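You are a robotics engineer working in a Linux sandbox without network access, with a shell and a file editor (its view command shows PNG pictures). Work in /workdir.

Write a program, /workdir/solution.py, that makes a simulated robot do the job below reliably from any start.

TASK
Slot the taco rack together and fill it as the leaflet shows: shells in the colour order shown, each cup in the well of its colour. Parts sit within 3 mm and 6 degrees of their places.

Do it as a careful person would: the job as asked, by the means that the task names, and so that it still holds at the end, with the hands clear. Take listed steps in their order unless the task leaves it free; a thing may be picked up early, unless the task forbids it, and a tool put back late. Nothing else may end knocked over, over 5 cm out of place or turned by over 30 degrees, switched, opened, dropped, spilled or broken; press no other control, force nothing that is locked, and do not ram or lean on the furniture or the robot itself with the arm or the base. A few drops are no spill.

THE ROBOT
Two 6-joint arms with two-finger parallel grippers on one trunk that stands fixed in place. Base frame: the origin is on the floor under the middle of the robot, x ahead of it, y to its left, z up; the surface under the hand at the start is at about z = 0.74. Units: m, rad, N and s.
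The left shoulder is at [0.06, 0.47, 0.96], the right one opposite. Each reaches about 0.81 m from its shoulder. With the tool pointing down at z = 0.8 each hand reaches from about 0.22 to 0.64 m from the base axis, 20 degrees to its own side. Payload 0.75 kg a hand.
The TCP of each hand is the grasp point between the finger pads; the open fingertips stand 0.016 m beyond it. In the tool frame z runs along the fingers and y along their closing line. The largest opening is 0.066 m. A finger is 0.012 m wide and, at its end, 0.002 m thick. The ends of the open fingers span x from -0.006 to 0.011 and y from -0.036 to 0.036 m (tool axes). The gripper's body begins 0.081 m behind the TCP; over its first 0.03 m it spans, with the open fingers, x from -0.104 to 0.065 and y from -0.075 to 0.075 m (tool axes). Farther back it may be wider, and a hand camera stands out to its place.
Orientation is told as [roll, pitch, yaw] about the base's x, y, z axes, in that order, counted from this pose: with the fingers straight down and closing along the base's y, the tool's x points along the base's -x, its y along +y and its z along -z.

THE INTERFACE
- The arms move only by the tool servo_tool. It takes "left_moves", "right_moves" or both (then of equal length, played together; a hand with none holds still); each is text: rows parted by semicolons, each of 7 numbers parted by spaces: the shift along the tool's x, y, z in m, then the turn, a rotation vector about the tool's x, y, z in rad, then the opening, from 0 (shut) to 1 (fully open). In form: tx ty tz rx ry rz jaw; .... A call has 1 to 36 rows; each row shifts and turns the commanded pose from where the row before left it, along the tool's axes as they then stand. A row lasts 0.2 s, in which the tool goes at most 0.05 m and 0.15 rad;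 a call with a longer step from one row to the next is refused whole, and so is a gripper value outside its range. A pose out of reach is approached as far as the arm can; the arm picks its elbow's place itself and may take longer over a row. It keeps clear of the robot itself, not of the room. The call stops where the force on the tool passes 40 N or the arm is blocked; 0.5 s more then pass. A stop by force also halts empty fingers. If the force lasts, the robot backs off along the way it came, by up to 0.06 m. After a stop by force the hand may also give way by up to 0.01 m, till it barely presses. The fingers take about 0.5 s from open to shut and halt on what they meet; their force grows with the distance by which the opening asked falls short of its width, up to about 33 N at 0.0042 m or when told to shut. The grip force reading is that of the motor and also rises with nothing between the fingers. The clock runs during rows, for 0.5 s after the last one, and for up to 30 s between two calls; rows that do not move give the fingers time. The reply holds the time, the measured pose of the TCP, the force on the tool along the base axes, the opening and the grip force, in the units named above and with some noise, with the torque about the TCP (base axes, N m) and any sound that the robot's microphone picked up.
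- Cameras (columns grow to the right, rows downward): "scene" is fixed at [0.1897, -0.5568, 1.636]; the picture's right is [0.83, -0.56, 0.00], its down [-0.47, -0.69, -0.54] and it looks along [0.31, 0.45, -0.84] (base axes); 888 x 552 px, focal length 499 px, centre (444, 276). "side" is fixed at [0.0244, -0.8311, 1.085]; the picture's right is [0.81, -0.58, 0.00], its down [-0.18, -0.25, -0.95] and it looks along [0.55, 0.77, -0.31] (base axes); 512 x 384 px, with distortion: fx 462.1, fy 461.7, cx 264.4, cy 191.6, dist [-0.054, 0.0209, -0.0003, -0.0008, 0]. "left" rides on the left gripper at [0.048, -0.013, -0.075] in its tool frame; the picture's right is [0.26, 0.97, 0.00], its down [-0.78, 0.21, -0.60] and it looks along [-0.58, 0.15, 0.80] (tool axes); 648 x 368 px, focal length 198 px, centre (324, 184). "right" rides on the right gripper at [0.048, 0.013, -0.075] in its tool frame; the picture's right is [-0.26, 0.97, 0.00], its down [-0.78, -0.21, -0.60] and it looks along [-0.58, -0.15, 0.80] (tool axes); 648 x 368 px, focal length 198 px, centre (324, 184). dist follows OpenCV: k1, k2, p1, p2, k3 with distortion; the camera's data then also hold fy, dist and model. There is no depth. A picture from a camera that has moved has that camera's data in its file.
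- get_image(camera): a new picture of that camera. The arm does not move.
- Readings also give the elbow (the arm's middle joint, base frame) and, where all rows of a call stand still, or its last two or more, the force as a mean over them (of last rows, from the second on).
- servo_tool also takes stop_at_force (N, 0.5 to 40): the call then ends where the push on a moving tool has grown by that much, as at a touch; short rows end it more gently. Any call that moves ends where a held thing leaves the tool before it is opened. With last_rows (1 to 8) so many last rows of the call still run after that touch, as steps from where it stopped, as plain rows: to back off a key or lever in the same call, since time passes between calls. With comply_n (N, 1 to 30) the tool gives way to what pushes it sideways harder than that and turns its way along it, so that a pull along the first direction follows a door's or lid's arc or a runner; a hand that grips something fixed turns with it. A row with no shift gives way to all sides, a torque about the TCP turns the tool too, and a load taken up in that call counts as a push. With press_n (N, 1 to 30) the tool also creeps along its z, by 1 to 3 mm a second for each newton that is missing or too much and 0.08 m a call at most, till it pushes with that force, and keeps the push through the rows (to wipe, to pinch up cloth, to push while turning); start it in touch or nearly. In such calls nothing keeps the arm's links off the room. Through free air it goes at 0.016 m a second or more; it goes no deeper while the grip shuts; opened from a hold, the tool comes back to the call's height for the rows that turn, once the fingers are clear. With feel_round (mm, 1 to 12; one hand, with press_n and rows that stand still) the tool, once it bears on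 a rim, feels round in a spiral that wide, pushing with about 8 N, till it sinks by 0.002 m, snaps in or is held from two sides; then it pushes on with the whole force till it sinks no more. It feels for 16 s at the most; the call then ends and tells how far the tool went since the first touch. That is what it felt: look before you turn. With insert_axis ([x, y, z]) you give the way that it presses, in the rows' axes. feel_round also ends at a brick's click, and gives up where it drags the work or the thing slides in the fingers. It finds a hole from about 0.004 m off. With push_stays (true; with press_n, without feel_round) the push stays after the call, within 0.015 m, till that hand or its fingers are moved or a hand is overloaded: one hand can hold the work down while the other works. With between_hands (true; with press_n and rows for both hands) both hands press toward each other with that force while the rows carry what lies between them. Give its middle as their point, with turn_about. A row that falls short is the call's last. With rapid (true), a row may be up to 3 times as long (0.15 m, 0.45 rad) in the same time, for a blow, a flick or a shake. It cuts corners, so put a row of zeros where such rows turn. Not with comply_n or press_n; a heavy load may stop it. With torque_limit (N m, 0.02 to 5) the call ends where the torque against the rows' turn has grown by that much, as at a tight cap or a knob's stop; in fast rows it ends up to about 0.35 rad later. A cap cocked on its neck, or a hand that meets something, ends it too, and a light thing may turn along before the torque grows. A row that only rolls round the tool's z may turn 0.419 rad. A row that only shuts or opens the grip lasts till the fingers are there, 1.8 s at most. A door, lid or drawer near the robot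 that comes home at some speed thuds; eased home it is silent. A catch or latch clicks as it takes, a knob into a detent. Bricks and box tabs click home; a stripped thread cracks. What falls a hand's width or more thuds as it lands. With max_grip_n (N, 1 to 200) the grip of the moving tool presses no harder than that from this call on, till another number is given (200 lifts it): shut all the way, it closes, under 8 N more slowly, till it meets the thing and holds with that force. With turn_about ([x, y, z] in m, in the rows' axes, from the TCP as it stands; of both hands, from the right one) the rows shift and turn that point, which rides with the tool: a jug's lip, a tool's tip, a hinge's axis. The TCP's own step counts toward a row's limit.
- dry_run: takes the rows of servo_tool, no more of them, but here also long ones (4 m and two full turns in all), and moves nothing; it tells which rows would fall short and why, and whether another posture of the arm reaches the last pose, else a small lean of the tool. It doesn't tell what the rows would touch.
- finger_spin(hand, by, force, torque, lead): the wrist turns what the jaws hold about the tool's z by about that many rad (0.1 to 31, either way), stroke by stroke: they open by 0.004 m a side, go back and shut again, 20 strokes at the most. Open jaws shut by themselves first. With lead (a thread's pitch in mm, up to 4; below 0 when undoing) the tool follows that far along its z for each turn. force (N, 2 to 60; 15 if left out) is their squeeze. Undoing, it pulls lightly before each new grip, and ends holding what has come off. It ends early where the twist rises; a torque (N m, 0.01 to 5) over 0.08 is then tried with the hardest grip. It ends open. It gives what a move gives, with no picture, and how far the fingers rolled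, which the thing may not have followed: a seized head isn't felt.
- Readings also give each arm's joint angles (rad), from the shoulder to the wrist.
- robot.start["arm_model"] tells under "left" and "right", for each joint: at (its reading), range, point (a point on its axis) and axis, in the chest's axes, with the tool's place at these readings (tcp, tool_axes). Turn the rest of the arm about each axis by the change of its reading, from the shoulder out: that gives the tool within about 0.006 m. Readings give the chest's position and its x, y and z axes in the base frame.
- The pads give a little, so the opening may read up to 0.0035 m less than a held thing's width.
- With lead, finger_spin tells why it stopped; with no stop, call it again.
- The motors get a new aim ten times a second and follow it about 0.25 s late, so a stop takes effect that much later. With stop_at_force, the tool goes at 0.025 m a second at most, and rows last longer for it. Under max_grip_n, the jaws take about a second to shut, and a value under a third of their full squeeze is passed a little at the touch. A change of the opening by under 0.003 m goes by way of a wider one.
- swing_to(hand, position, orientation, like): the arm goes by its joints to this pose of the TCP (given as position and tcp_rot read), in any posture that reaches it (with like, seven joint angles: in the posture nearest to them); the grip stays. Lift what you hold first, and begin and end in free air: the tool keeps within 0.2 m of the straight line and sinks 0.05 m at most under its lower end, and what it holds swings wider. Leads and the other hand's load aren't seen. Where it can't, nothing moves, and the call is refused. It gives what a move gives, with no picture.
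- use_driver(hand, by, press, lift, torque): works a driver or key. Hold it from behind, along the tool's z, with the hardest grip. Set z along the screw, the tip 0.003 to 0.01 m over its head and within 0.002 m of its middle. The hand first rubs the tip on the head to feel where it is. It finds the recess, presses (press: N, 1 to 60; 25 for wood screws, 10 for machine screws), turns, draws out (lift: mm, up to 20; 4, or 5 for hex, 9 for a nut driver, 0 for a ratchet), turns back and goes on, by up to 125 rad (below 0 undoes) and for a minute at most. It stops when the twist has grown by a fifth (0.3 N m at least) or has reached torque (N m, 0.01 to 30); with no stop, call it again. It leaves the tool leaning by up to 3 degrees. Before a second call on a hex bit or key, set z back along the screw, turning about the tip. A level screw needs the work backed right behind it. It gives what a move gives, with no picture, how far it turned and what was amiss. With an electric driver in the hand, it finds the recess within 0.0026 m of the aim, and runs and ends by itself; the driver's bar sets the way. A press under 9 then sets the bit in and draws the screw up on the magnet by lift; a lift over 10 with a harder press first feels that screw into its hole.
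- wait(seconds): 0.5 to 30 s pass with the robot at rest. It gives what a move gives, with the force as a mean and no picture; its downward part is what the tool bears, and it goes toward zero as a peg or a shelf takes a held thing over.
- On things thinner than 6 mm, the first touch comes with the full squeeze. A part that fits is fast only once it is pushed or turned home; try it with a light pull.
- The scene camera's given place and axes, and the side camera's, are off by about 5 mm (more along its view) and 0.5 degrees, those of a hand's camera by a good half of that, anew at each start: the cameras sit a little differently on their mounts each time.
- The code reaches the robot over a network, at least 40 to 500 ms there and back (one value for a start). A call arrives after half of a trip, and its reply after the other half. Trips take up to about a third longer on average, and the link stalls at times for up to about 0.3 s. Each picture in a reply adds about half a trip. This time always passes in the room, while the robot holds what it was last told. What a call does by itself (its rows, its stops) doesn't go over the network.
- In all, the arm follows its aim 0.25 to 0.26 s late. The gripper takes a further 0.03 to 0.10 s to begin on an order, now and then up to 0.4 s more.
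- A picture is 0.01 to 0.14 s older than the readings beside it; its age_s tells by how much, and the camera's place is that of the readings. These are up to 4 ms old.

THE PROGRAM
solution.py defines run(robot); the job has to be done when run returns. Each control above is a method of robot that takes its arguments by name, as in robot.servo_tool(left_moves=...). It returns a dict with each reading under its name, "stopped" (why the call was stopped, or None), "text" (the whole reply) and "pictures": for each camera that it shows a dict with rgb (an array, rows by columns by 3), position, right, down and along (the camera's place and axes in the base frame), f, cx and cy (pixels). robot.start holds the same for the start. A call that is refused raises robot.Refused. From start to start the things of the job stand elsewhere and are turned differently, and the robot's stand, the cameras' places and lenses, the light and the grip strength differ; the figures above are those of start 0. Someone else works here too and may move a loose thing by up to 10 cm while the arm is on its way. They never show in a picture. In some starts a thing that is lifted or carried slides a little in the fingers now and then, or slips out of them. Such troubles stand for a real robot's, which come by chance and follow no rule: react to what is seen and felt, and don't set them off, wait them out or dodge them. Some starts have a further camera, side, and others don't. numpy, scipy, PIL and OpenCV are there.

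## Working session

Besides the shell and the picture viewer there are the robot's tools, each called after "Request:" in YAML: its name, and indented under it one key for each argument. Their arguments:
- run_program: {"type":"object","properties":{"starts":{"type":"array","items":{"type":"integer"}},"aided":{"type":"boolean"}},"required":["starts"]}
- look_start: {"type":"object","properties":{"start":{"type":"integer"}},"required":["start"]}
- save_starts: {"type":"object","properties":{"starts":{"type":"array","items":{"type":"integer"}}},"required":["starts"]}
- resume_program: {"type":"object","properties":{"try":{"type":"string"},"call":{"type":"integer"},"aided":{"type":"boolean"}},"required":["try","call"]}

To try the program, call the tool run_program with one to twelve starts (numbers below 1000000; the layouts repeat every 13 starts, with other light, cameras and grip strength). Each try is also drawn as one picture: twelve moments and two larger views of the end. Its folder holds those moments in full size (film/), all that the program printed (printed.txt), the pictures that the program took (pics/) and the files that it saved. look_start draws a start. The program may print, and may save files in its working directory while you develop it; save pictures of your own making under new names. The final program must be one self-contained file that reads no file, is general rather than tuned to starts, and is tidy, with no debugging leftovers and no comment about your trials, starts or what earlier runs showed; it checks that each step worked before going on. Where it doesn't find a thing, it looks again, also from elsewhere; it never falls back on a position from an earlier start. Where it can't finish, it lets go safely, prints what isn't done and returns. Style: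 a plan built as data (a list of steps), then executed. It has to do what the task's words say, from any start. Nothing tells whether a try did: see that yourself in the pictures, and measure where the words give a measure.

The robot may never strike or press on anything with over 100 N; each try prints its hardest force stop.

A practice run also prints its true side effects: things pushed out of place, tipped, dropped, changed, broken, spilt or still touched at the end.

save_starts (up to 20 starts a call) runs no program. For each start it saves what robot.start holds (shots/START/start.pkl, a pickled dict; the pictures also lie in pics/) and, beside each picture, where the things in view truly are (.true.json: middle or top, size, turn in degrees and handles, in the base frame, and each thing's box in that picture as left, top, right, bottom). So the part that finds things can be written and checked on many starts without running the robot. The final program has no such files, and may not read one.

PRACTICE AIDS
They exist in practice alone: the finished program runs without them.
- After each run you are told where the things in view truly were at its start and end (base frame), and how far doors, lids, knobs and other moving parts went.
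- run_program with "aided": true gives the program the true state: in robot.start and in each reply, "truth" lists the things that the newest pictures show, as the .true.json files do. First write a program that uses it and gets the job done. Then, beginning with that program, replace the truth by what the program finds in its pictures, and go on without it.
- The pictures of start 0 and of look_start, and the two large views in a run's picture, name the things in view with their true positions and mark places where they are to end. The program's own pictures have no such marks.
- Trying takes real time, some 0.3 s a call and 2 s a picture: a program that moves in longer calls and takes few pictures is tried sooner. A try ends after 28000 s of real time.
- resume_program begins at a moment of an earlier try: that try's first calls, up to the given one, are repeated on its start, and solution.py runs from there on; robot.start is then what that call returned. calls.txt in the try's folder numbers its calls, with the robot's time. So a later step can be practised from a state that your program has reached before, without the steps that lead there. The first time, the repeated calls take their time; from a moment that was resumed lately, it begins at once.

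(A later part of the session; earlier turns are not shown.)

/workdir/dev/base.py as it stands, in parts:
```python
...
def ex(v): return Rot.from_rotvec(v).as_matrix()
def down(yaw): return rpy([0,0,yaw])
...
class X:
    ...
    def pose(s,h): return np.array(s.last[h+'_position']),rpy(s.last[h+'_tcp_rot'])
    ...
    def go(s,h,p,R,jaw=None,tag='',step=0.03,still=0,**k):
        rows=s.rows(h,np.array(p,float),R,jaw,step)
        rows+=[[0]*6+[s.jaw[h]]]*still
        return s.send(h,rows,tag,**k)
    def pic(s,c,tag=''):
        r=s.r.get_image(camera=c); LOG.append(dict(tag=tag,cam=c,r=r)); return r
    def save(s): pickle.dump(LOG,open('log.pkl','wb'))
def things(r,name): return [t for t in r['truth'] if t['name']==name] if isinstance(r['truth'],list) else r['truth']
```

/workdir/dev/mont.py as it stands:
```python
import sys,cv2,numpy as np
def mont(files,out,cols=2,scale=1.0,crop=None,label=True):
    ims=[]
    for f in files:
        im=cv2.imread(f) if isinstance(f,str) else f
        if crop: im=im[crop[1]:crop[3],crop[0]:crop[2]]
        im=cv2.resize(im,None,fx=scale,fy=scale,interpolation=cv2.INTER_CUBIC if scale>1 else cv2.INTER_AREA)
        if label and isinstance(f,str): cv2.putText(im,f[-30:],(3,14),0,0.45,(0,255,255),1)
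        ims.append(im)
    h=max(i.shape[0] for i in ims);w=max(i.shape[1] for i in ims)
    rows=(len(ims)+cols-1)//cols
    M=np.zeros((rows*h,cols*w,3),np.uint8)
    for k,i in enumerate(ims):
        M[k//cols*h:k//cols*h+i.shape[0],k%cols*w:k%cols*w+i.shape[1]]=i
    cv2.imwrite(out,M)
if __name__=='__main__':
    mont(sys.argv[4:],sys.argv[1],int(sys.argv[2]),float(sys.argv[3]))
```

```bash
cd /workdir; python3 - <<'E'
import pickle
L=pickle.load(open('runs/003_start7/log.pkl','rb'))
for e in L:
    if e['tag']=='d': print(e['r']['text'],'\n', e['cmd'][0], '\n')
for e in L:
    if 'cam' in e: print(e['tag'],{k:v for k,v in e['r']['pictures'][e['cam']].items() if k!='rgb'}); print(e['r']['truth'][:2]); break
E
sed -n 55,80p runs/003_start7/calls.txt
cd runs/003_start7/pics; python3 /workdir/dev/mont.py /workdir/dev/v/a.png 2 1.5 007_left.png 066_left.png 068_left.png 071_left.png 073_left.png 082_right.png 085_right.png 087_right.png
```

```text
clock: 71.6
left_position: [0.4294, 0.0216, 0.9]
left_tcp_rot: [0.005, 0.005, 0.096]
left_force: [-3.4, 5.3, -0.9]
left_ft_torque: [-0.02, -0.02, -0.01]
left_width: 0.0659
left_finger_force: 0.0
left_joint angles: [0.881, 0.99, 0.0, 0.497, 0.002, 1.662, 0.977]
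left_elbow: [0.2402, 0.2509, 1.0747]
right_position: [0.3618, -0.2079, 1.055]
right_tcp_rot: [-0.012, 0.009, 0.005]
right_force: [0.1, 0.0, -0.2]
right_ft_torque: [-0.01, -0.02, 0.0]
right_width: 0.0659
right_finger_force: 0.1
right_joint angles: [0.716, 0.147, 0.0, 1.403, -0.002, 1.609, 0.71]
right_elbow: [0.137, -0.403, 1.248]
left joints allow a turn about the tool's z of: [4.014, -1.92]
chest position: [-0.0, 0.0001, 0.96]
chest axes: [[1.0, 0.0, 0.0], [0.0, 1.0, 0.0], [0.0, 0.0, 1.0]] 
 [0.43 0.02 0.9 ] 

clock: 73.0
left_position: [0.4427, 0.0226, 0.8906]
left_tcp_rot: [0.01, 0.009, 0.107]
left_force: [0.1, 0.3, 0.4]
left_ft_torque: [0.02, 0.05, -0.02]
left_width: 0.0659
left_finger_force: 0.1
left_joint angles: [0.862, 1.143, 0.0, 0.227, 0.002, 1.785, 0.969]
left_elbow: [0.2541, 0.244, 1.03]
left hand out of reach, approached as far as the arm can: row 1 (row 1: the arm is stretched; short by 0.015 m and 0.0 rad)
right_position: [0.3618, -0.2079, 1.055]
right_tcp_rot: [-0.012, 0.009, 0.005]
right_force: [0.4, 0.8, -0.2]
right_ft_torque: [-0.03, -0.01, -0.01]
right_width: 0.0659
right_finger_force: 0.0
right_joint angles: [0.716, 0.147, 0.0, 1.403, -0.002, 1.609, 0.71]
right_elbow: [0.137, -0.403, 1.248]
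left joints allow a turn about the tool's z of: [4.014, -2.094]
chest position: [-0.0, 0.0001, 0.96]
chest axes: [[1.0, 0.0, 0.0], [0.0, 1.0, 0.0], [0.0, 0.0, 1.0]] 
 [0.56 0.02 0.84] 

clock: 76.0
left_position: [0.2141, 0.0185, 0.8853]
left_tcp_rot: [0.021, 0.003, 0.1]
left_force: [1.8, -5.2, -0.2]
left_ft_torque: [0.09, 0.1, 0.04]
left_width: 0.0659
left_finger_force: 0.1
left_joint angles: [1.243, 0.518, 0.0, 1.414, -0.002, 1.23, 1.342]
left_elbow: [0.125, 0.2802, 1.1911]
right_position: [0.3618, -0.2079, 1.055]
right_tcp_rot: [-0.012, 0.009, 0.005]
right_force: [0.0, 0.9, 0.0]
right_ft_torque: [0.0, -0.01, 0.04]
right_width: 0.0659
right_finger_force: 0.0
right_joint angles: [0.716, 0.147, 0.0, 1.403, -0.002, 1.609, 0.71]
right_elbow: [0.137, -0.403, 1.248]
left joints allow a turn about the tool's z of: [4.363, -1.571]
chest position: [-0.0, 0.0001, 0.96]
chest axes: [[1.0, 0.0, 0.0], [0.0, 1.0, 0.0], [0.0, 0.0, 1.0]] 
 [0.33 0.02 0.84] 

holder {'position': array([0.3841, 0.2288, 1.0267]), 'right': array([-0.4467,  0.8946, -0.0067]), 'down': array([0.7172, 0.3626, 0.595 ]), 'along': array([ 0.5348,  0.2611, -0.8036]), 'f': 198.4, 'cx': 324.0, 'cy': 184.0, 'age_s': 0.041}
[{'name': 'taco board', 'centre': [0.43, 0.017, 0.749], 'size': [0.34, 0.146, 0.018], 'yaw': 6.0, 'tilt': 0, 'foot_top_z': [0.74, 0.758]}, {'name': 'cross foot', 'centre': [0.433, 0.231, 0.767], 'size': [0.005, 0.1, 0.042], 'yaw': -78.0, 'tilt': 0, 'foot_top_z': [0.746, 0.788]}]
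55 57.1 s servo_tool
56 57.4 s get_image
57 61.1 s servo_tool
58 61.4 s get_image
59 67.7 s servo_tool
60 68.0 s get_image
61 71.6 s servo_tool
62 71.9 s get_image
63 73.0 s servo_tool
64 73.3 s get_image
65 76.0 s servo_tool
66 76.3 s get_image
67 80.0 s servo_tool
68 82.6 s servo_tool
69 82.9 s get_image
70 86.7 s servo_tool
71 87.0 s get_image
72 90.7 s servo_tool
73 91.0 s get_image
74 91.5 s get_image
75 92.0 s get_image
```

View /workdir/dev/v/a.png

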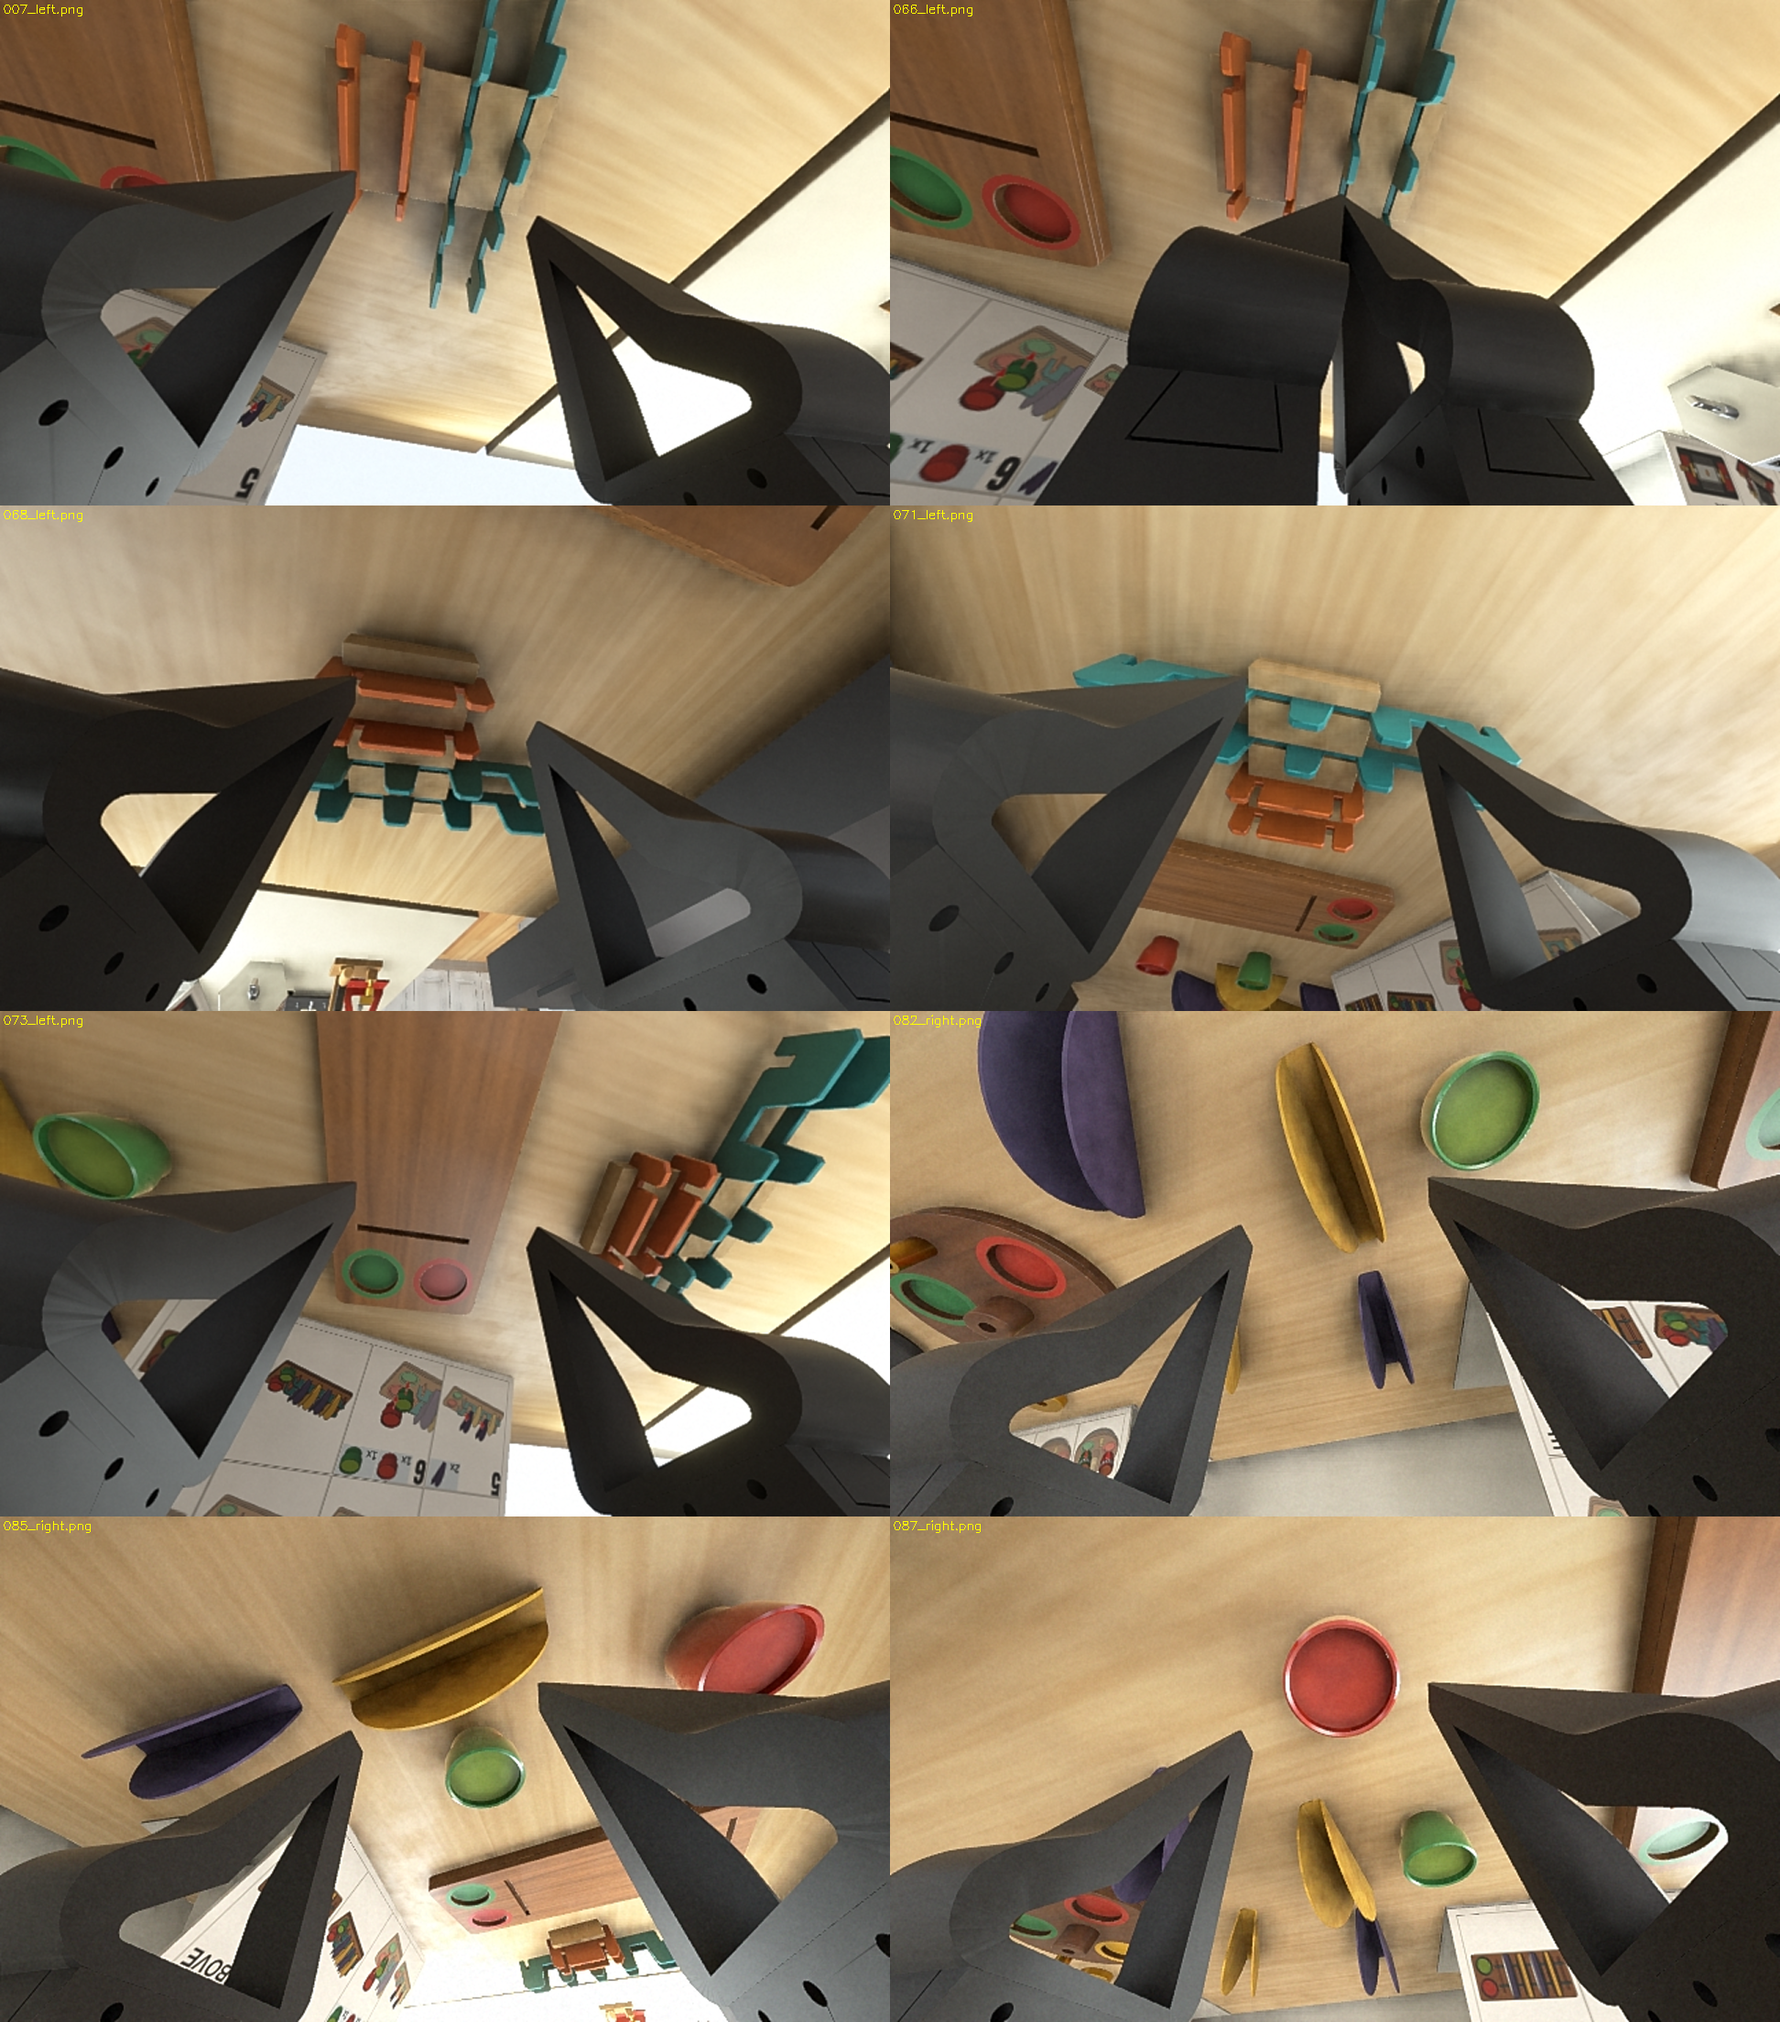

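```bash
cd /workdir; cat > dev/rect.py <<'E'
import cv2,numpy as np,json,pickle,sys
def cam(f):
    d=json.load(open(f.replace('.png','.json'))); return d
def proj(c,P):
    Q=(P-np.array(c['position']))@np.array([c['right'],c['down'],c['along']]).T
    return np.stack([c['cx']+c['f']*Q[...,0]/Q[...,2],c['cy']+c['f']*Q[...,1]/Q[...,2]],-1)
def rect(f,o,u,v,ur,vr,res):
    c=cam(f); im=cv2.imread(f)
    a=np.arange(ur[0],ur[1],res); b=np.arange(vr[1],vr[0],-res)
    P=np.array(o)+a[None,:,None]*np.array(u)+b[:,None,None]*np.array(v)
    q=proj(c,P).astype(np.float32)-0.5
    return cv2.remap(im,q[...,0],q[...,1],cv2.INTER_CUBIC)
def grid(im,ur,vr,res,step=0.01):
    for x in np.arange(np.ceil(ur[0]/step)*step,ur[1],step):
        i=int(round((x-ur[0])/res)); cv2.line(im,(i,0),(i,8),(255,255,255),1)
        if round(x/step)%2==0: cv2.putText(im,'%d'%round(x*1e3),(i-10,20),0,0.35,(255,255,255),1)
    for y in np.arange(np.ceil(vr[0]/step)*step,vr[1],step):
        i=int(round((vr[1]-y)/res)); cv2.line(im,(0,i),(8,i),(255,255,255),1); cv2.putText(im,'%d'%round(y*1e3),(10,i+4),0,0.35,(255,255,255),1)
    return im
E
python3 - <<'E'
import sys; sys.path.insert(0,'dev')
from rect import *
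from mont import mont
y=np.radians(6); u=[np.cos(y),np.sin(y),0]; v=[-np.sin(y),np.cos(y),0]
ur,vr=(-0.2,0.2),(-0.09,0.09)
a=grid(rect('shots/7/pics/000_scene.png',[0.43,0.017,0.758],u,v,ur,vr,0.00025),ur,vr,0.00025)
y=np.radians(12); u=[np.cos(y),np.sin(y),0]
ur,vr=(-0.2,0.2),(-0.04,0.04)
b=grid(rect('shots/7/pics/000_scene.png',[0.418,0.3015,0.768],u,[0,0,1],ur,vr,0.00025),ur,vr,0.00025)
c=grid(rect('shots/7/pics/000_scene.png',[0.433,0.2335,0.767],u,[0,0,1],ur,vr,0.00025),ur,vr,0.00025)
cv2.imwrite('dev/v/a.png',np.vstack([a,b,c]))
import glob
for s in range(13):
    T=json.load(open(f'shots/{s}/pics/000_scene.true.json'))['things']
    out=[]
    for t in T:
        if t['name']=='taco shell':
            r=np.array(t['centre'][:2])-[0.06,-0.47]; a=np.radians(t['yaw']+90); u=np.array([np.cos(a),np.sin(a)])
            al=abs(r@u); pe=np.sqrt(r@r-al*al)
            if np.linalg.norm(r)>0.58: out.append('d%.2f along %.2f perp %.2f'%(np.linalg.norm(r),al,pe))
    print(s,out)
E
```

```text
0 ['d0.68 along 0.60 perp 0.33', 'd0.67 along 0.45 perp 0.50']
1 ['d0.62 along 0.61 perp 0.08']
2 ['d0.64 along 0.59 perp 0.25', 'd0.59 along 0.54 perp 0.24']
3 ['d0.73 along 0.55 perp 0.48', 'd0.70 along 0.69 perp 0.10']
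4 ['d0.59 along 0.53 perp 0.27']
5 ['d0.63 along 0.01 perp 0.63', 'd0.68 along 0.65 perp 0.18']
6 ['d0.68 along 0.15 perp 0.66']
7 ['d0.64 along 0.60 perp 0.21']
8 ['d0.61 along 0.15 perp 0.59', 'd0.62 along 0.60 perp 0.15']
9 ['d0.65 along 0.62 perp 0.19', 'd0.59 along 0.55 perp 0.22']
10 ['d0.64 along 0.62 perp 0.17']
11 ['d0.65 along 0.52 perp 0.39']
12 ['d0.61 along 0.35 perp 0.50']
```

View /workdir/dev/v/a.png

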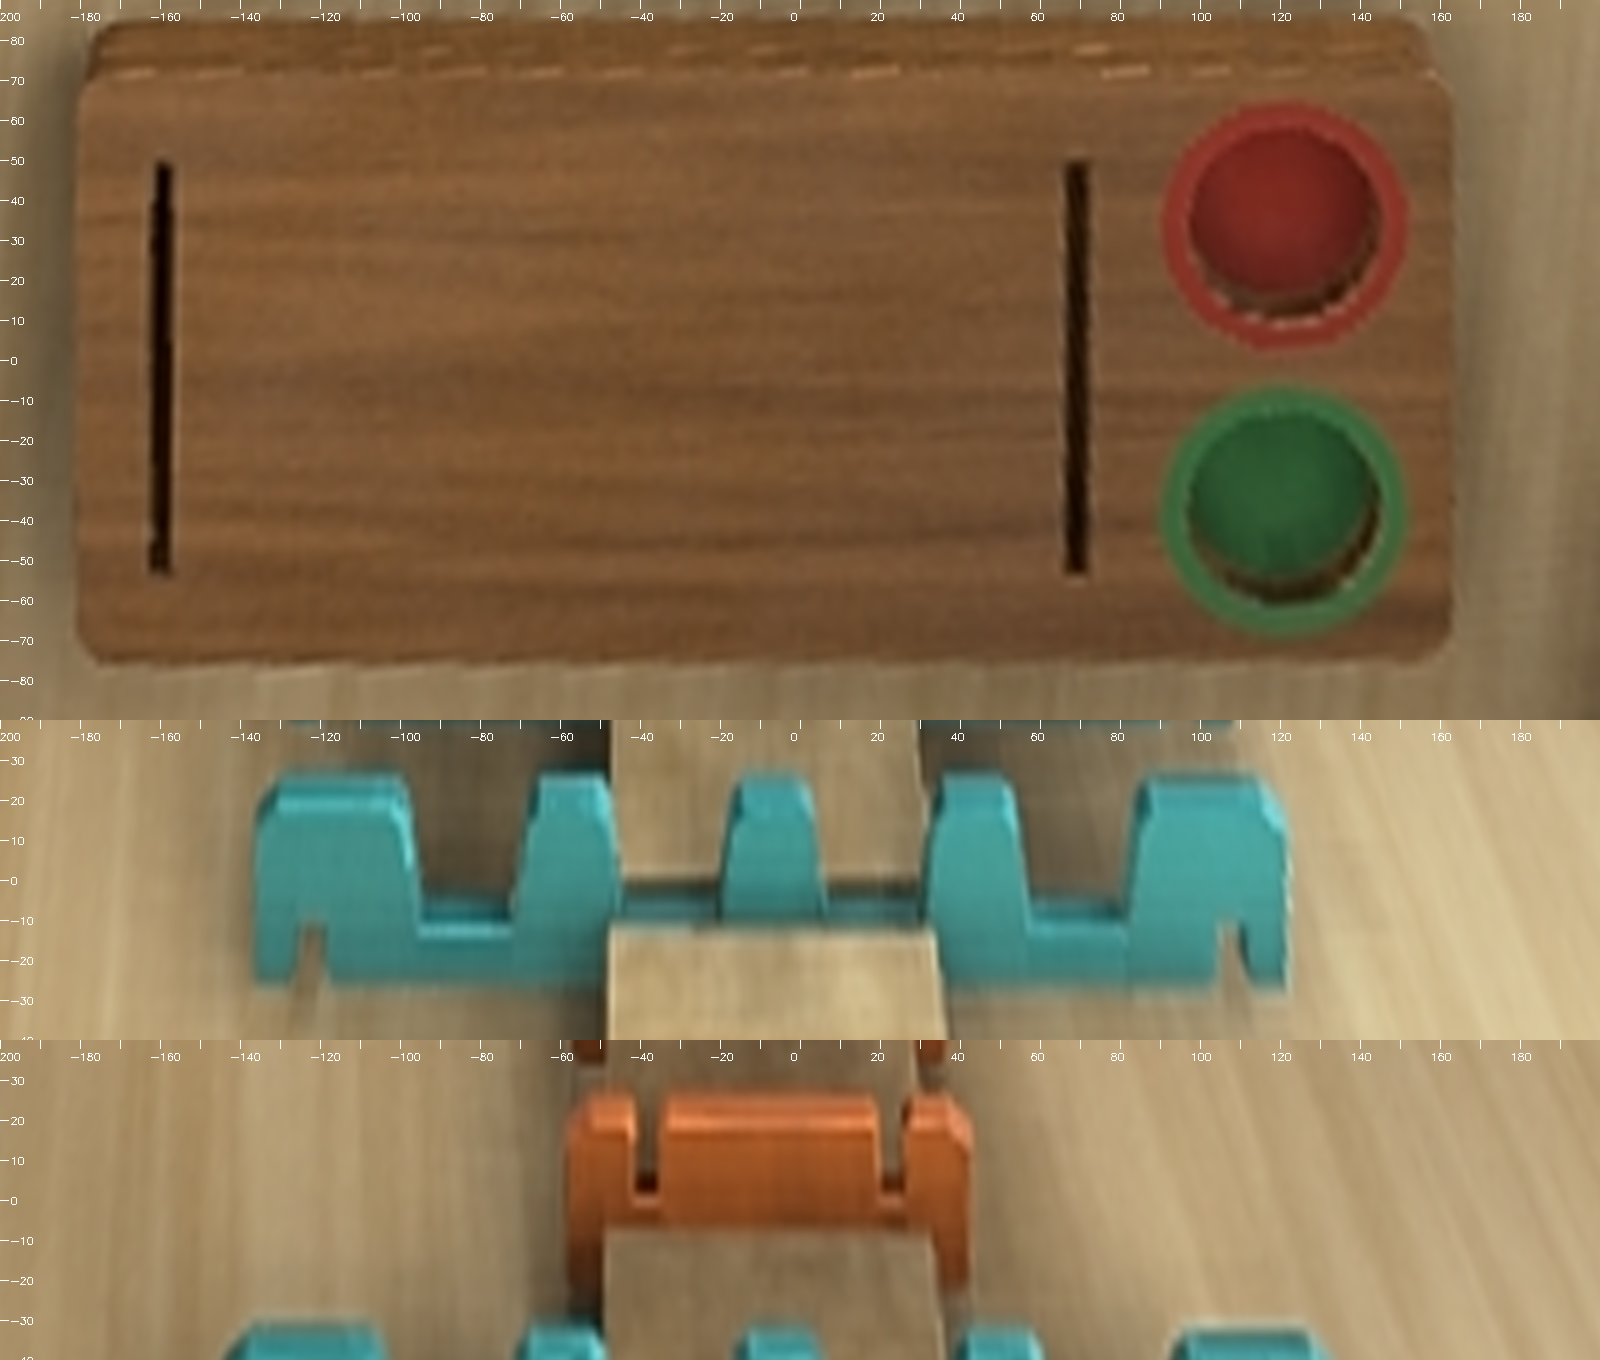

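```bash
cd /workdir; cat dev/base.py > solution.py; cat >> solution.py <<'E'
def run(robot):
    x=X(robot)
    b=things(robot.start,'taco board')[0]; c=np.array(b['centre']); a=np.radians(b['yaw']); u=np.array([np.cos(a),np.sin(a),0])
    x.go('left',[0.35,0.45,1.0],down(0),tag='park')
    w=c+0.1285*u
    R=down(np.pi/2)
    x.go('right',[w[0]-0.05,w[1],0.9],R,tag='above'); x.pic('right')
    x.go('right',[w[0],w[1],0.81],R,tag='above'); x.pic('right')
    x.go('right',[w[0],w[1],0.785],R,tag='above',step=0.01); x.pic('right')
    r=x.go('right',[w[0],w[1],0.755],R,tag='down',step=0.003,stop_at_force=5); print(r['text']); x.pic('right')
    p,Rm=x.pose('right'); x.cmd['right']=(p,R)
    x.go('right',p,R,tag='zero'); 
    x.go('right',p+[0,0,0.003],R,tag='up')
    r=x.go('right',p+[0,0,0.003],R,jaw=0,tag='shut',still=3); x.pic('right')
    for k in range(4):
        x.go('right',x.cmd['right'][0]+[-0.005,0.018,0],R,tag='drag',step=0.006); r=x.pic('scene'); print(things(r,'taco board'))
    for k in range(4):
        R=ex([0,0,0.15])@R
        x.go('right',x.cmd['right'][0]+[0.0,0.0,0],R,tag='turn',step=0.006); r=x.pic('scene'); print(things(r,'taco board'))
    x.pic('right')
    x.go('right',*x.cmd['right'],jaw=1,tag='open',still=3)
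    x.go('right',x.cmd['right'][0]+[-0.05,-0.05,0.12],R,tag='up')
    x.save()
E
```

```text
(no output)
```

Request:
run_program:
  starts: [6]
  aided: true

```text
start 6: the program ran to its end; ended at 31 s after 32 calls; force stops 0; side effects: none; picture: runs/004_start6/film.png
truly, at the start (base frame, m): taco board middle [0.527, -0.012, 0.749], turned -89.0 degrees; cross foot middle [0.553, 0.345, 0.767], turned -90.0 degrees; notched rail middle [0.552, 0.415, 0.768], turned 0.0 degrees; cross foot middle [0.553, 0.31, 0.767], turned -90.0 degrees; notched rail middle [0.552, 0.38, 0.768], turned 0.0 degrees; taco shell middle [0.54, -0.362, 0.771], turned 83.0 degrees; taco shell middle [0.714, -0.289, 0.771], turned 3.0 degrees; taco shell middle [0.516, -0.245, 0.771], turned -91.0 degrees; taco shell middle [0.326, -0.121, 0.771], turned 71.0 degrees; guacamole cup middle [0.365, 0.043, 0.76], turned 114.0 degrees; salsa cup middle [0.396, 0.277, 0.76], turned 75.0 degrees; slotted holder middle [0.553, 0.362, 0.751], turned -90.0 degrees
truly, at the end (base frame, m): taco board middle [0.435, 0.026, 0.749], turned -53.0 degrees; cross foot middle [0.553, 0.345, 0.767], turned -90.0 degrees; notched rail middle [0.552, 0.415, 0.768], turned 0.0 degrees; cross foot middle [0.553, 0.31, 0.767], turned -90.0 degrees; notched rail middle [0.552, 0.38, 0.768], turned 0.0 degrees; taco shell middle [0.54, -0.362, 0.771], turned 83.0 degrees; taco shell middle [0.714, -0.289, 0.771], turned 3.0 degrees; taco shell middle [0.516, -0.245, 0.771], turned -91.0 degrees; taco shell middle [0.326, -0.121, 0.771], turned 71.0 degrees; guacamole cup middle [0.321, 0.011, 0.76], turned 87.0 degrees; salsa cup middle [0.396, 0.277, 0.76],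 turned 75.0 degrees; slotted holder middle [0.553, 0.362, 0.751], turned -90.0 degrees; taco rack leaflet middle [0.806, 0.054, 0.873], turned -89.0 degrees; turntable middle [0.525, -0.515, 0.759], turned -90.0 degrees
 mm [ 0.8 -7.5  0.3] deg [ 0.23  0.63 -0.79] F [-5.8, -6.1, -1.7] w 0.022 33.1 None [] 1.8s
[{'name': 'taco board', 'centre': [0.513, -0.001, 0.751], 'size': [0.34, 0.146, 0.018], 'yaw': -84.0, 'tilt': 1, 'foot_top_z': [0.74, 0.762]}]
drag right t 18.9 p [ 0.5207 -0.1084  0.772 ] err mm [ 0.9 -7.5  0.7] deg [ 0.23  0.51 -0.79] F [-6.0, -6.6, -1.8] w 0.022 32.6 None [] 1.8s
[{'name': 'taco board', 'centre': [0.507, 0.017, 0.751], 'size': [0.34, 0.146, 0.018], 'yaw': -84.0, 'tilt': 1, 'foot_top_z': [0.74, 0.762]}]
drag right t 20.6 p [ 0.5166 -0.0899  0.7729] err mm [ 1.8 -7.   1.6] deg [ 0.12  0.51 -0.73] F [-6.5, -6.6, -2.4] w 0.022 33.0 None [] 1.8s
[{'name': 'taco board', 'centre': [0.502, 0.036, 0.752], 'size': [0.34, 0.146, 0.018], 'yaw': -84.0, 'tilt': 1, 'foot_top_z': [0.74, 0.763]}]
drag right t 22.3 p [ 0.5129 -0.0758  0.7723] err mm [  3.1 -10.9   1. ] deg [ 0.12  0.51 -0.79] F [-5.6, -6.3, -1.2] w 0.022 33.1 None [] 2.0s
[{'name': 'taco board', 'centre': [0.498, 0.05, 0.751], 'size': [0.34, 0.146, 0.018], 'yaw': -84.0, 'tilt': 1, 'foot_top_z': [0.74, 0.762]}]
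turn right t 23.6 p [ 0.5122 -0.076   0.7681] err mm [  2.4 -11.1  -3.2] deg [ 0.06  0.53 -4.11] F [6.3, 5.3, 3.2] w 0.0223 33.4 None [] 1.4s
[{'name': 'taco board', 'centre': [0.487, 0.048, 0.749], 'size': [0.34, 0.146, 0.018], 'yaw': -79.0, 'tilt': 0, 'foot_top_z': [0.74, 0.758]}]
turn right t 24.8 p [ 0.5119 -0.0753  0.7709] err mm [  2.1 -10.4  -0.4] deg [ 0.    0.42 -3.08] F [-5.1, -4.8, -2.3] w 0.022 32.8 None [] 1.7s
[{'name': 'taco board', 'centre': [0.467, 0.043, 0.75], 'size': [0.34, 0.146, 0.018], 'yaw': -70.0, 'tilt': 0, 'foot_top_z': [0.74, 0.76]}]
turn right t 26.1 p [ 0.512  -0.0749  0.7721] err mm [  2.2 -10.    0.8] deg [-0.01  0.56 -2.45] F [-5.7, -4.1, -2.9] w 0.022 33.1 None [] 1.8s
[{'name': 'taco board', 'centre': [0.45, 0.035, 0.751], 'size': [0.34, 0.146, 0.018], 'yaw': -60.0, 'tilt': 1, 'foot_top_z': [0.74, 0.762]}]
turn right t 27.4 p [ 0.5118 -0.075   0.7684] err mm [  2.  -10.1  -2.9] deg [-0.03  0.59 -4.86] F [3.7, 3.1, 0.9] w 0.0223 33.1 None [] 1.7s
[{'name': 'taco board', 'centre': [0.438, 0.028, 0.749], 'size': [0.34, 0.146, 0.018], 'yaw': -54.0, 'tilt': 0, 'foot_top_z': [0.74, 0.758]}]
open right t 29.6 p [ 0.5089 -0.0726  0.7686] err mm [-0.9 -7.7 -2.7] deg [-0.12  0.68 -0.27] F [-1.6, -1.2, 0.2] w 0.0661 0.1 None [] 2.0s
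up right t 31.3 p [ 0.4592 -0.12    0.8833] err mm [-0.6 -5.1 -8. ] deg [-0.09  0.63  0.01] F [4.6, 4.0, -1.1] w 0.0661 0.0 None [] 1.7s
```

```bash
cd /workdir; cut -c1-230 runs/004_start6/printed.txt | grep -v '^left_\|^chest' | head -28; cd runs/004_start6/pics; ls *right.png; python3 /workdir/dev/mont.py /workdir/dev/v/a.png 2 1.2 $(ls *right.png | tail -6)
```

```text
park left t 2.2 p [0.3499 0.4484 0.9982] err mm [-0.1 -1.6 -1.8] deg [-0.23  0.4   0.17] F [3.2, -0.5, 1.0] w 0.0661 0.1 None [] 1.6s
above right t 5.7 p [ 0.4777 -0.1407  0.9017] err mm [-1.5 -0.2  1.7] deg [ 0.29  0.4  -0.39] F [-4.4, -3.6, -0.2] w 0.0661 0.0 None [] 2.2s
above right t 7.3 p [ 0.5269 -0.1387  0.8119] err mm [-2.3  1.8  1.9] deg [ 0.17  0.57 -0.1 ] F [-5.1, -4.0, 1.5] w 0.0661 0.1 None [] 1.2s
above right t 8.8 p [ 0.5295 -0.1372  0.7908] err mm [0.3 3.3 5.8] deg [ 0.57 -0.   -0.1 ] F [0.1, 0.5, 2.1] w 0.0661 0.2 None [] 1.0s
down right t 11.8 p [ 0.5298 -0.1369  0.7683] err mm [ 0.6  3.6 13.3] deg [0.57 0.06 0.01] F [0.8, -0.2, 1.4] w 0.0658 0.0 stopped in row 11 (right hand): the force on the tool changed by as much as was asked; the commanded pose n
clock: 11.8
right_position: [0.5298, -0.1369, 0.7683]
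right_tcp_rot: [0.001, -0.01, 1.571]
right_force: [0.8, -0.2, 1.4]
right_ft_torque: [-0.01, -0.03, -0.02]
right_width: 0.0658
right_finger_force: 0.0
right_joint angles: [0.614, 1.044, 0.0, 0.836, 0.009, 1.257, -0.96]
right_elbow: [0.2959, -0.3029, 1.059]
right joints allow a turn about the tool's z of: [4.014, -2.094]
stopped in row 11 (right hand): the force on the tool changed by as much as was asked; the commanded pose now lies on the row's line, as far along as the tool got
zero right t 12.9 p [ 0.5294 -0.1371  0.7683] err mm [-0.4 -0.2  0. ] deg [0.57 0.06 0.01] F [5.2, 3.5, 2.8] w 0.0658 0.0 None [] 0.8s
up right t 13.7 p [ 0.5289 -0.1374  0.7682] err mm [-0.9 -0.5 -3.1] deg [ 0.52  0.29 -0.1 ] F [4.2, 3.8, -0.8] w 0.0658 0.0 None [] 0.9s
shut right t 15.6 p [ 0.5293 -0.1415  0.7683] err mm [-0.5 -4.6 -3. ] deg [ 0.3   0.8  -2.11] F [5.2, 3.3, 0.7] w 0.0223 33.0 None [] 2.0s
drag right t 17.2 p [ 0.5256 -0.1264  0.7716] err mm [ 0.8 -7.5  0.3] deg [ 0.23  0.63 -0.79] F [-5.8, -6.1, -1.7] w 0.022 33.1 None [] 1.8s
[{'name': 'taco board', 'centre': [0.513, -0.001, 0.751], 'size': [0.34, 0.146, 0.018], 'yaw': -84.0, 'tilt': 1, 'foot_top_z': [0.74, 0.762]}]
drag right t 18.9 p [ 0.5207 -0.1084  0.772 ] err mm [ 0.9 -7.5  0.7] deg [ 0.23  0.51 -0.79] F [-6.0, -6.6, -1.8] w 0.022 32.6 None [] 1.8s
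[{'name': 'taco board', 'centre': [0.507, 0.017, 0.751], 'size': [0.34, 0.146, 0.018], 'yaw': -84.0, 'tilt': 1, 'foot_top_z': [0.74, 0.762]}]
drag right t 20.6 p [ 0.5166 -0.0899  0.7729] err mm [ 1.8 -7.   1.6] deg [ 0.12  0.51 -0.73] F [-6.5, -6.6, -2.4] w 0.022 33.0 None [] 1.8s
[{'name': 'taco board', 'centre': [0.502, 0.036, 0.752], 'size': [0.34, 0.146, 0.018], 'yaw': -84.0, 'tilt': 1, 'foot_top_z': [0.74, 0.763]}]
drag right t 22.3 p [ 0.5129 -0.0758  0.7723] err mm [  3.1 -10.9   1. ] deg [ 0.12  0.51 -0.79] F [-5.6, -6.3, -1.2] w 0.022 33.1 None [] 2.0s
[{'name': 'taco board', 'centre': [0.498, 0.05, 0.751], 'size': [0.34, 0.146, 0.018], 'yaw': -84.0, 'tilt': 1, 'foot_top_z': [0.74, 0.762]}]
turn right t 23.6 p [ 0.5122 -0.076   0.7681] err mm [  2.4 -11.1  -3.2] deg [ 0.06  0.53 -4.11] F [6.3, 5.3, 3.2] w 0.0223 33.4 None [] 1.4s
000_right.png
004_right.png
006_right.png
008_right.png
011_right.png
015_right.png
033_right.png
```

View /workdir/dev/v/a.png

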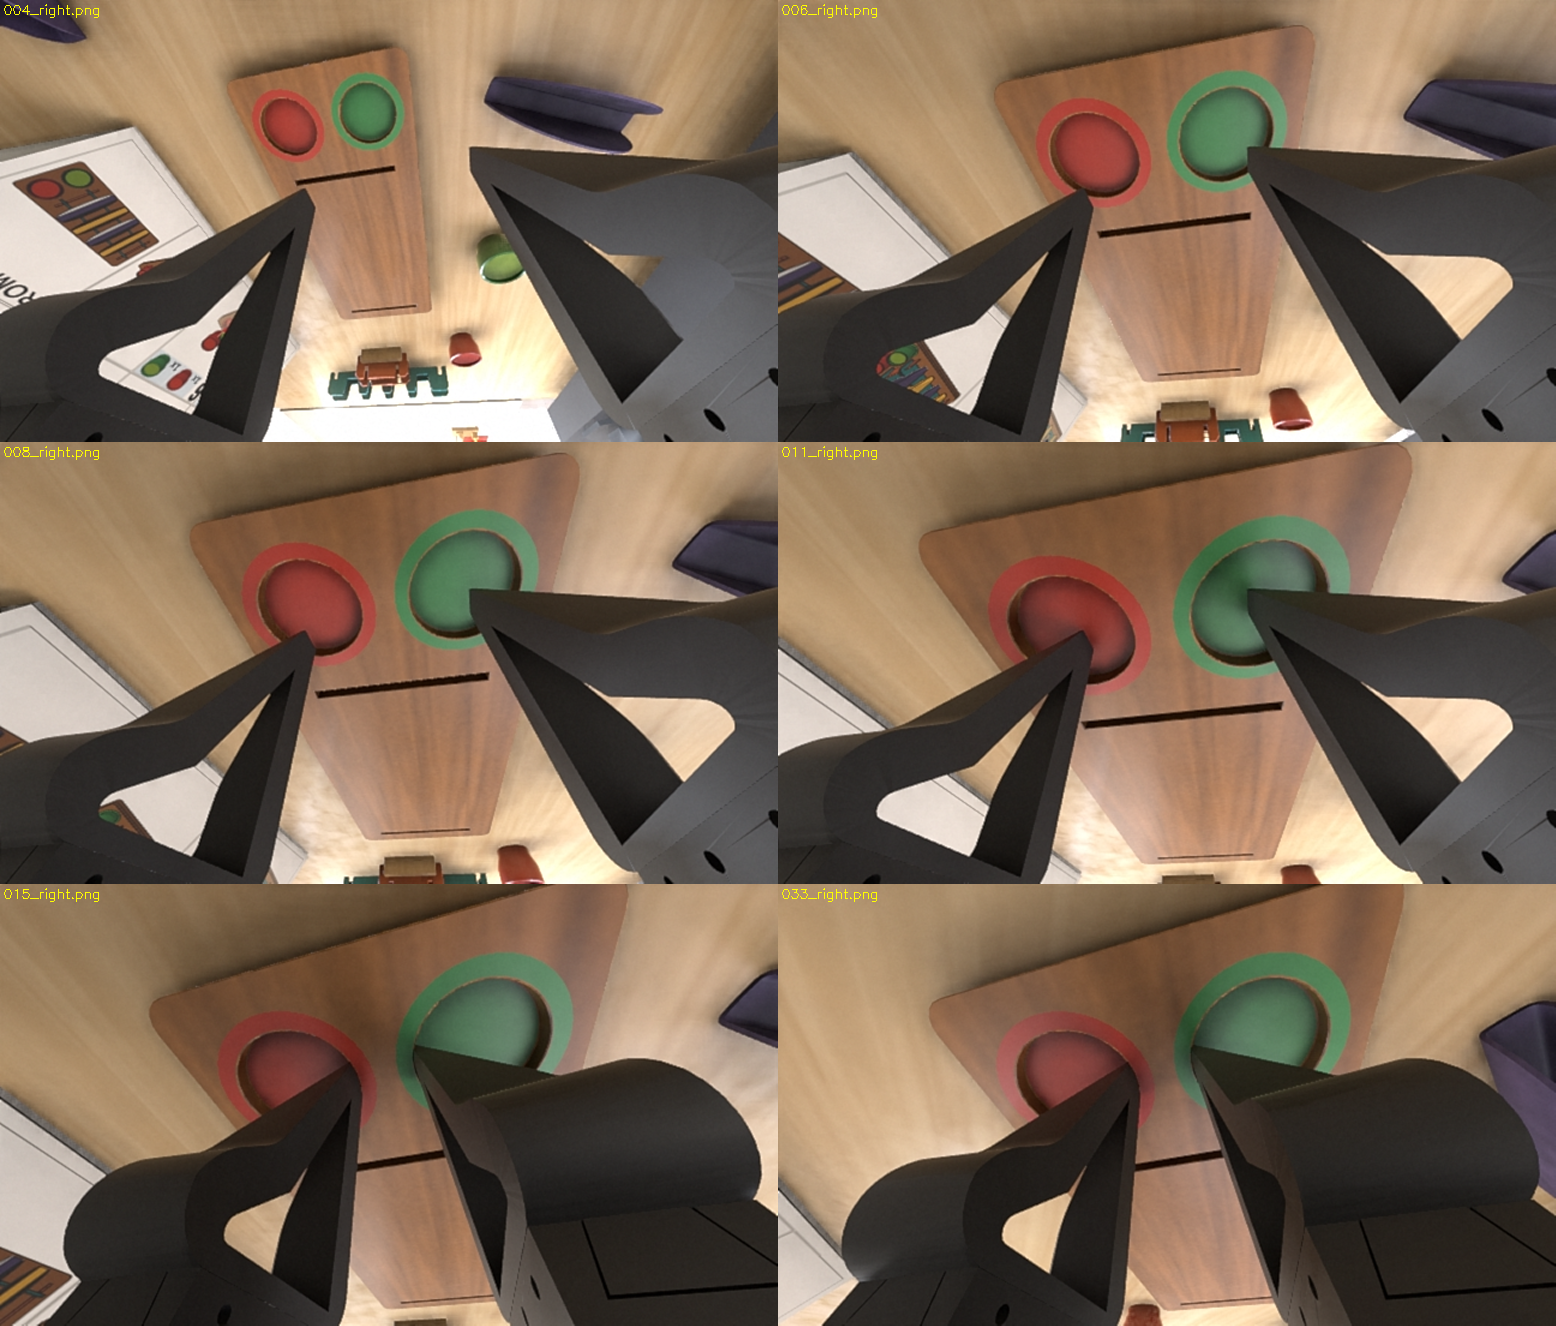

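View /workdir/runs/004_start6/film.png

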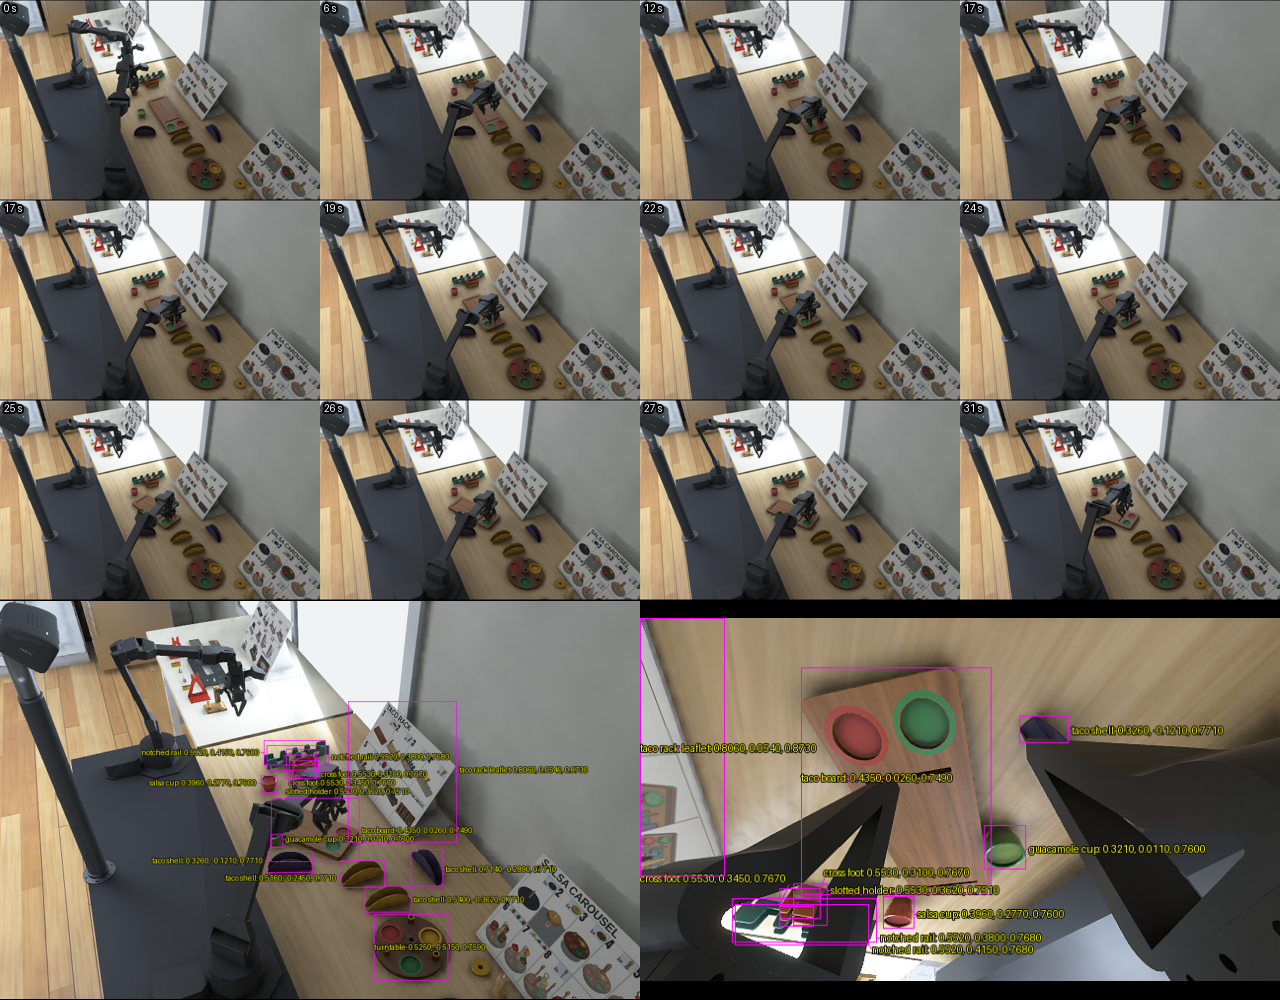

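```bash
cd /workdir; python3 - <<'E'
import sys; sys.path.insert(0,'dev')
from rect import *
from mont import mont
ims=[]
for s in [0,1,3,4,5,6,7,9,11,12]:
    ur,vr=(-0.8,0.9),(0.0,1.0); res=0.002
    a=rect(f'shots/{s}/pics/000_scene.png',[0,0,0.74],[0,-1,0],[1,0,0],ur,vr,res)
    for x in np.arange(0.1,1,0.1):
        i=int((vr[1]-x)/res); a[i,::6]=255; cv2.putText(a,'%.1f'%x,(0,i),0,0.4,(0,255,255),1)
    for y in np.arange(-0.7,0.9,0.1):
        i=int((y-ur[0])/res); a[::6,i]=255; cv2.putText(a,'%.1f'%-y,(i-10,495),0,0.35,(0,255,255),1)
    for sy in(0.47,-0.47): cv2.circle(a,(int((-sy-ur[0])/res),int((1-0.06)/res)),int(0.59/res),(255,0,0),1)
    cv2.putText(a,str(s),(30,25),0,0.8,(0,0,255),2); ims.append(a)
mont(ims,'dev/v/a.png',2,0.85)
E
```

```text
(no output)
```

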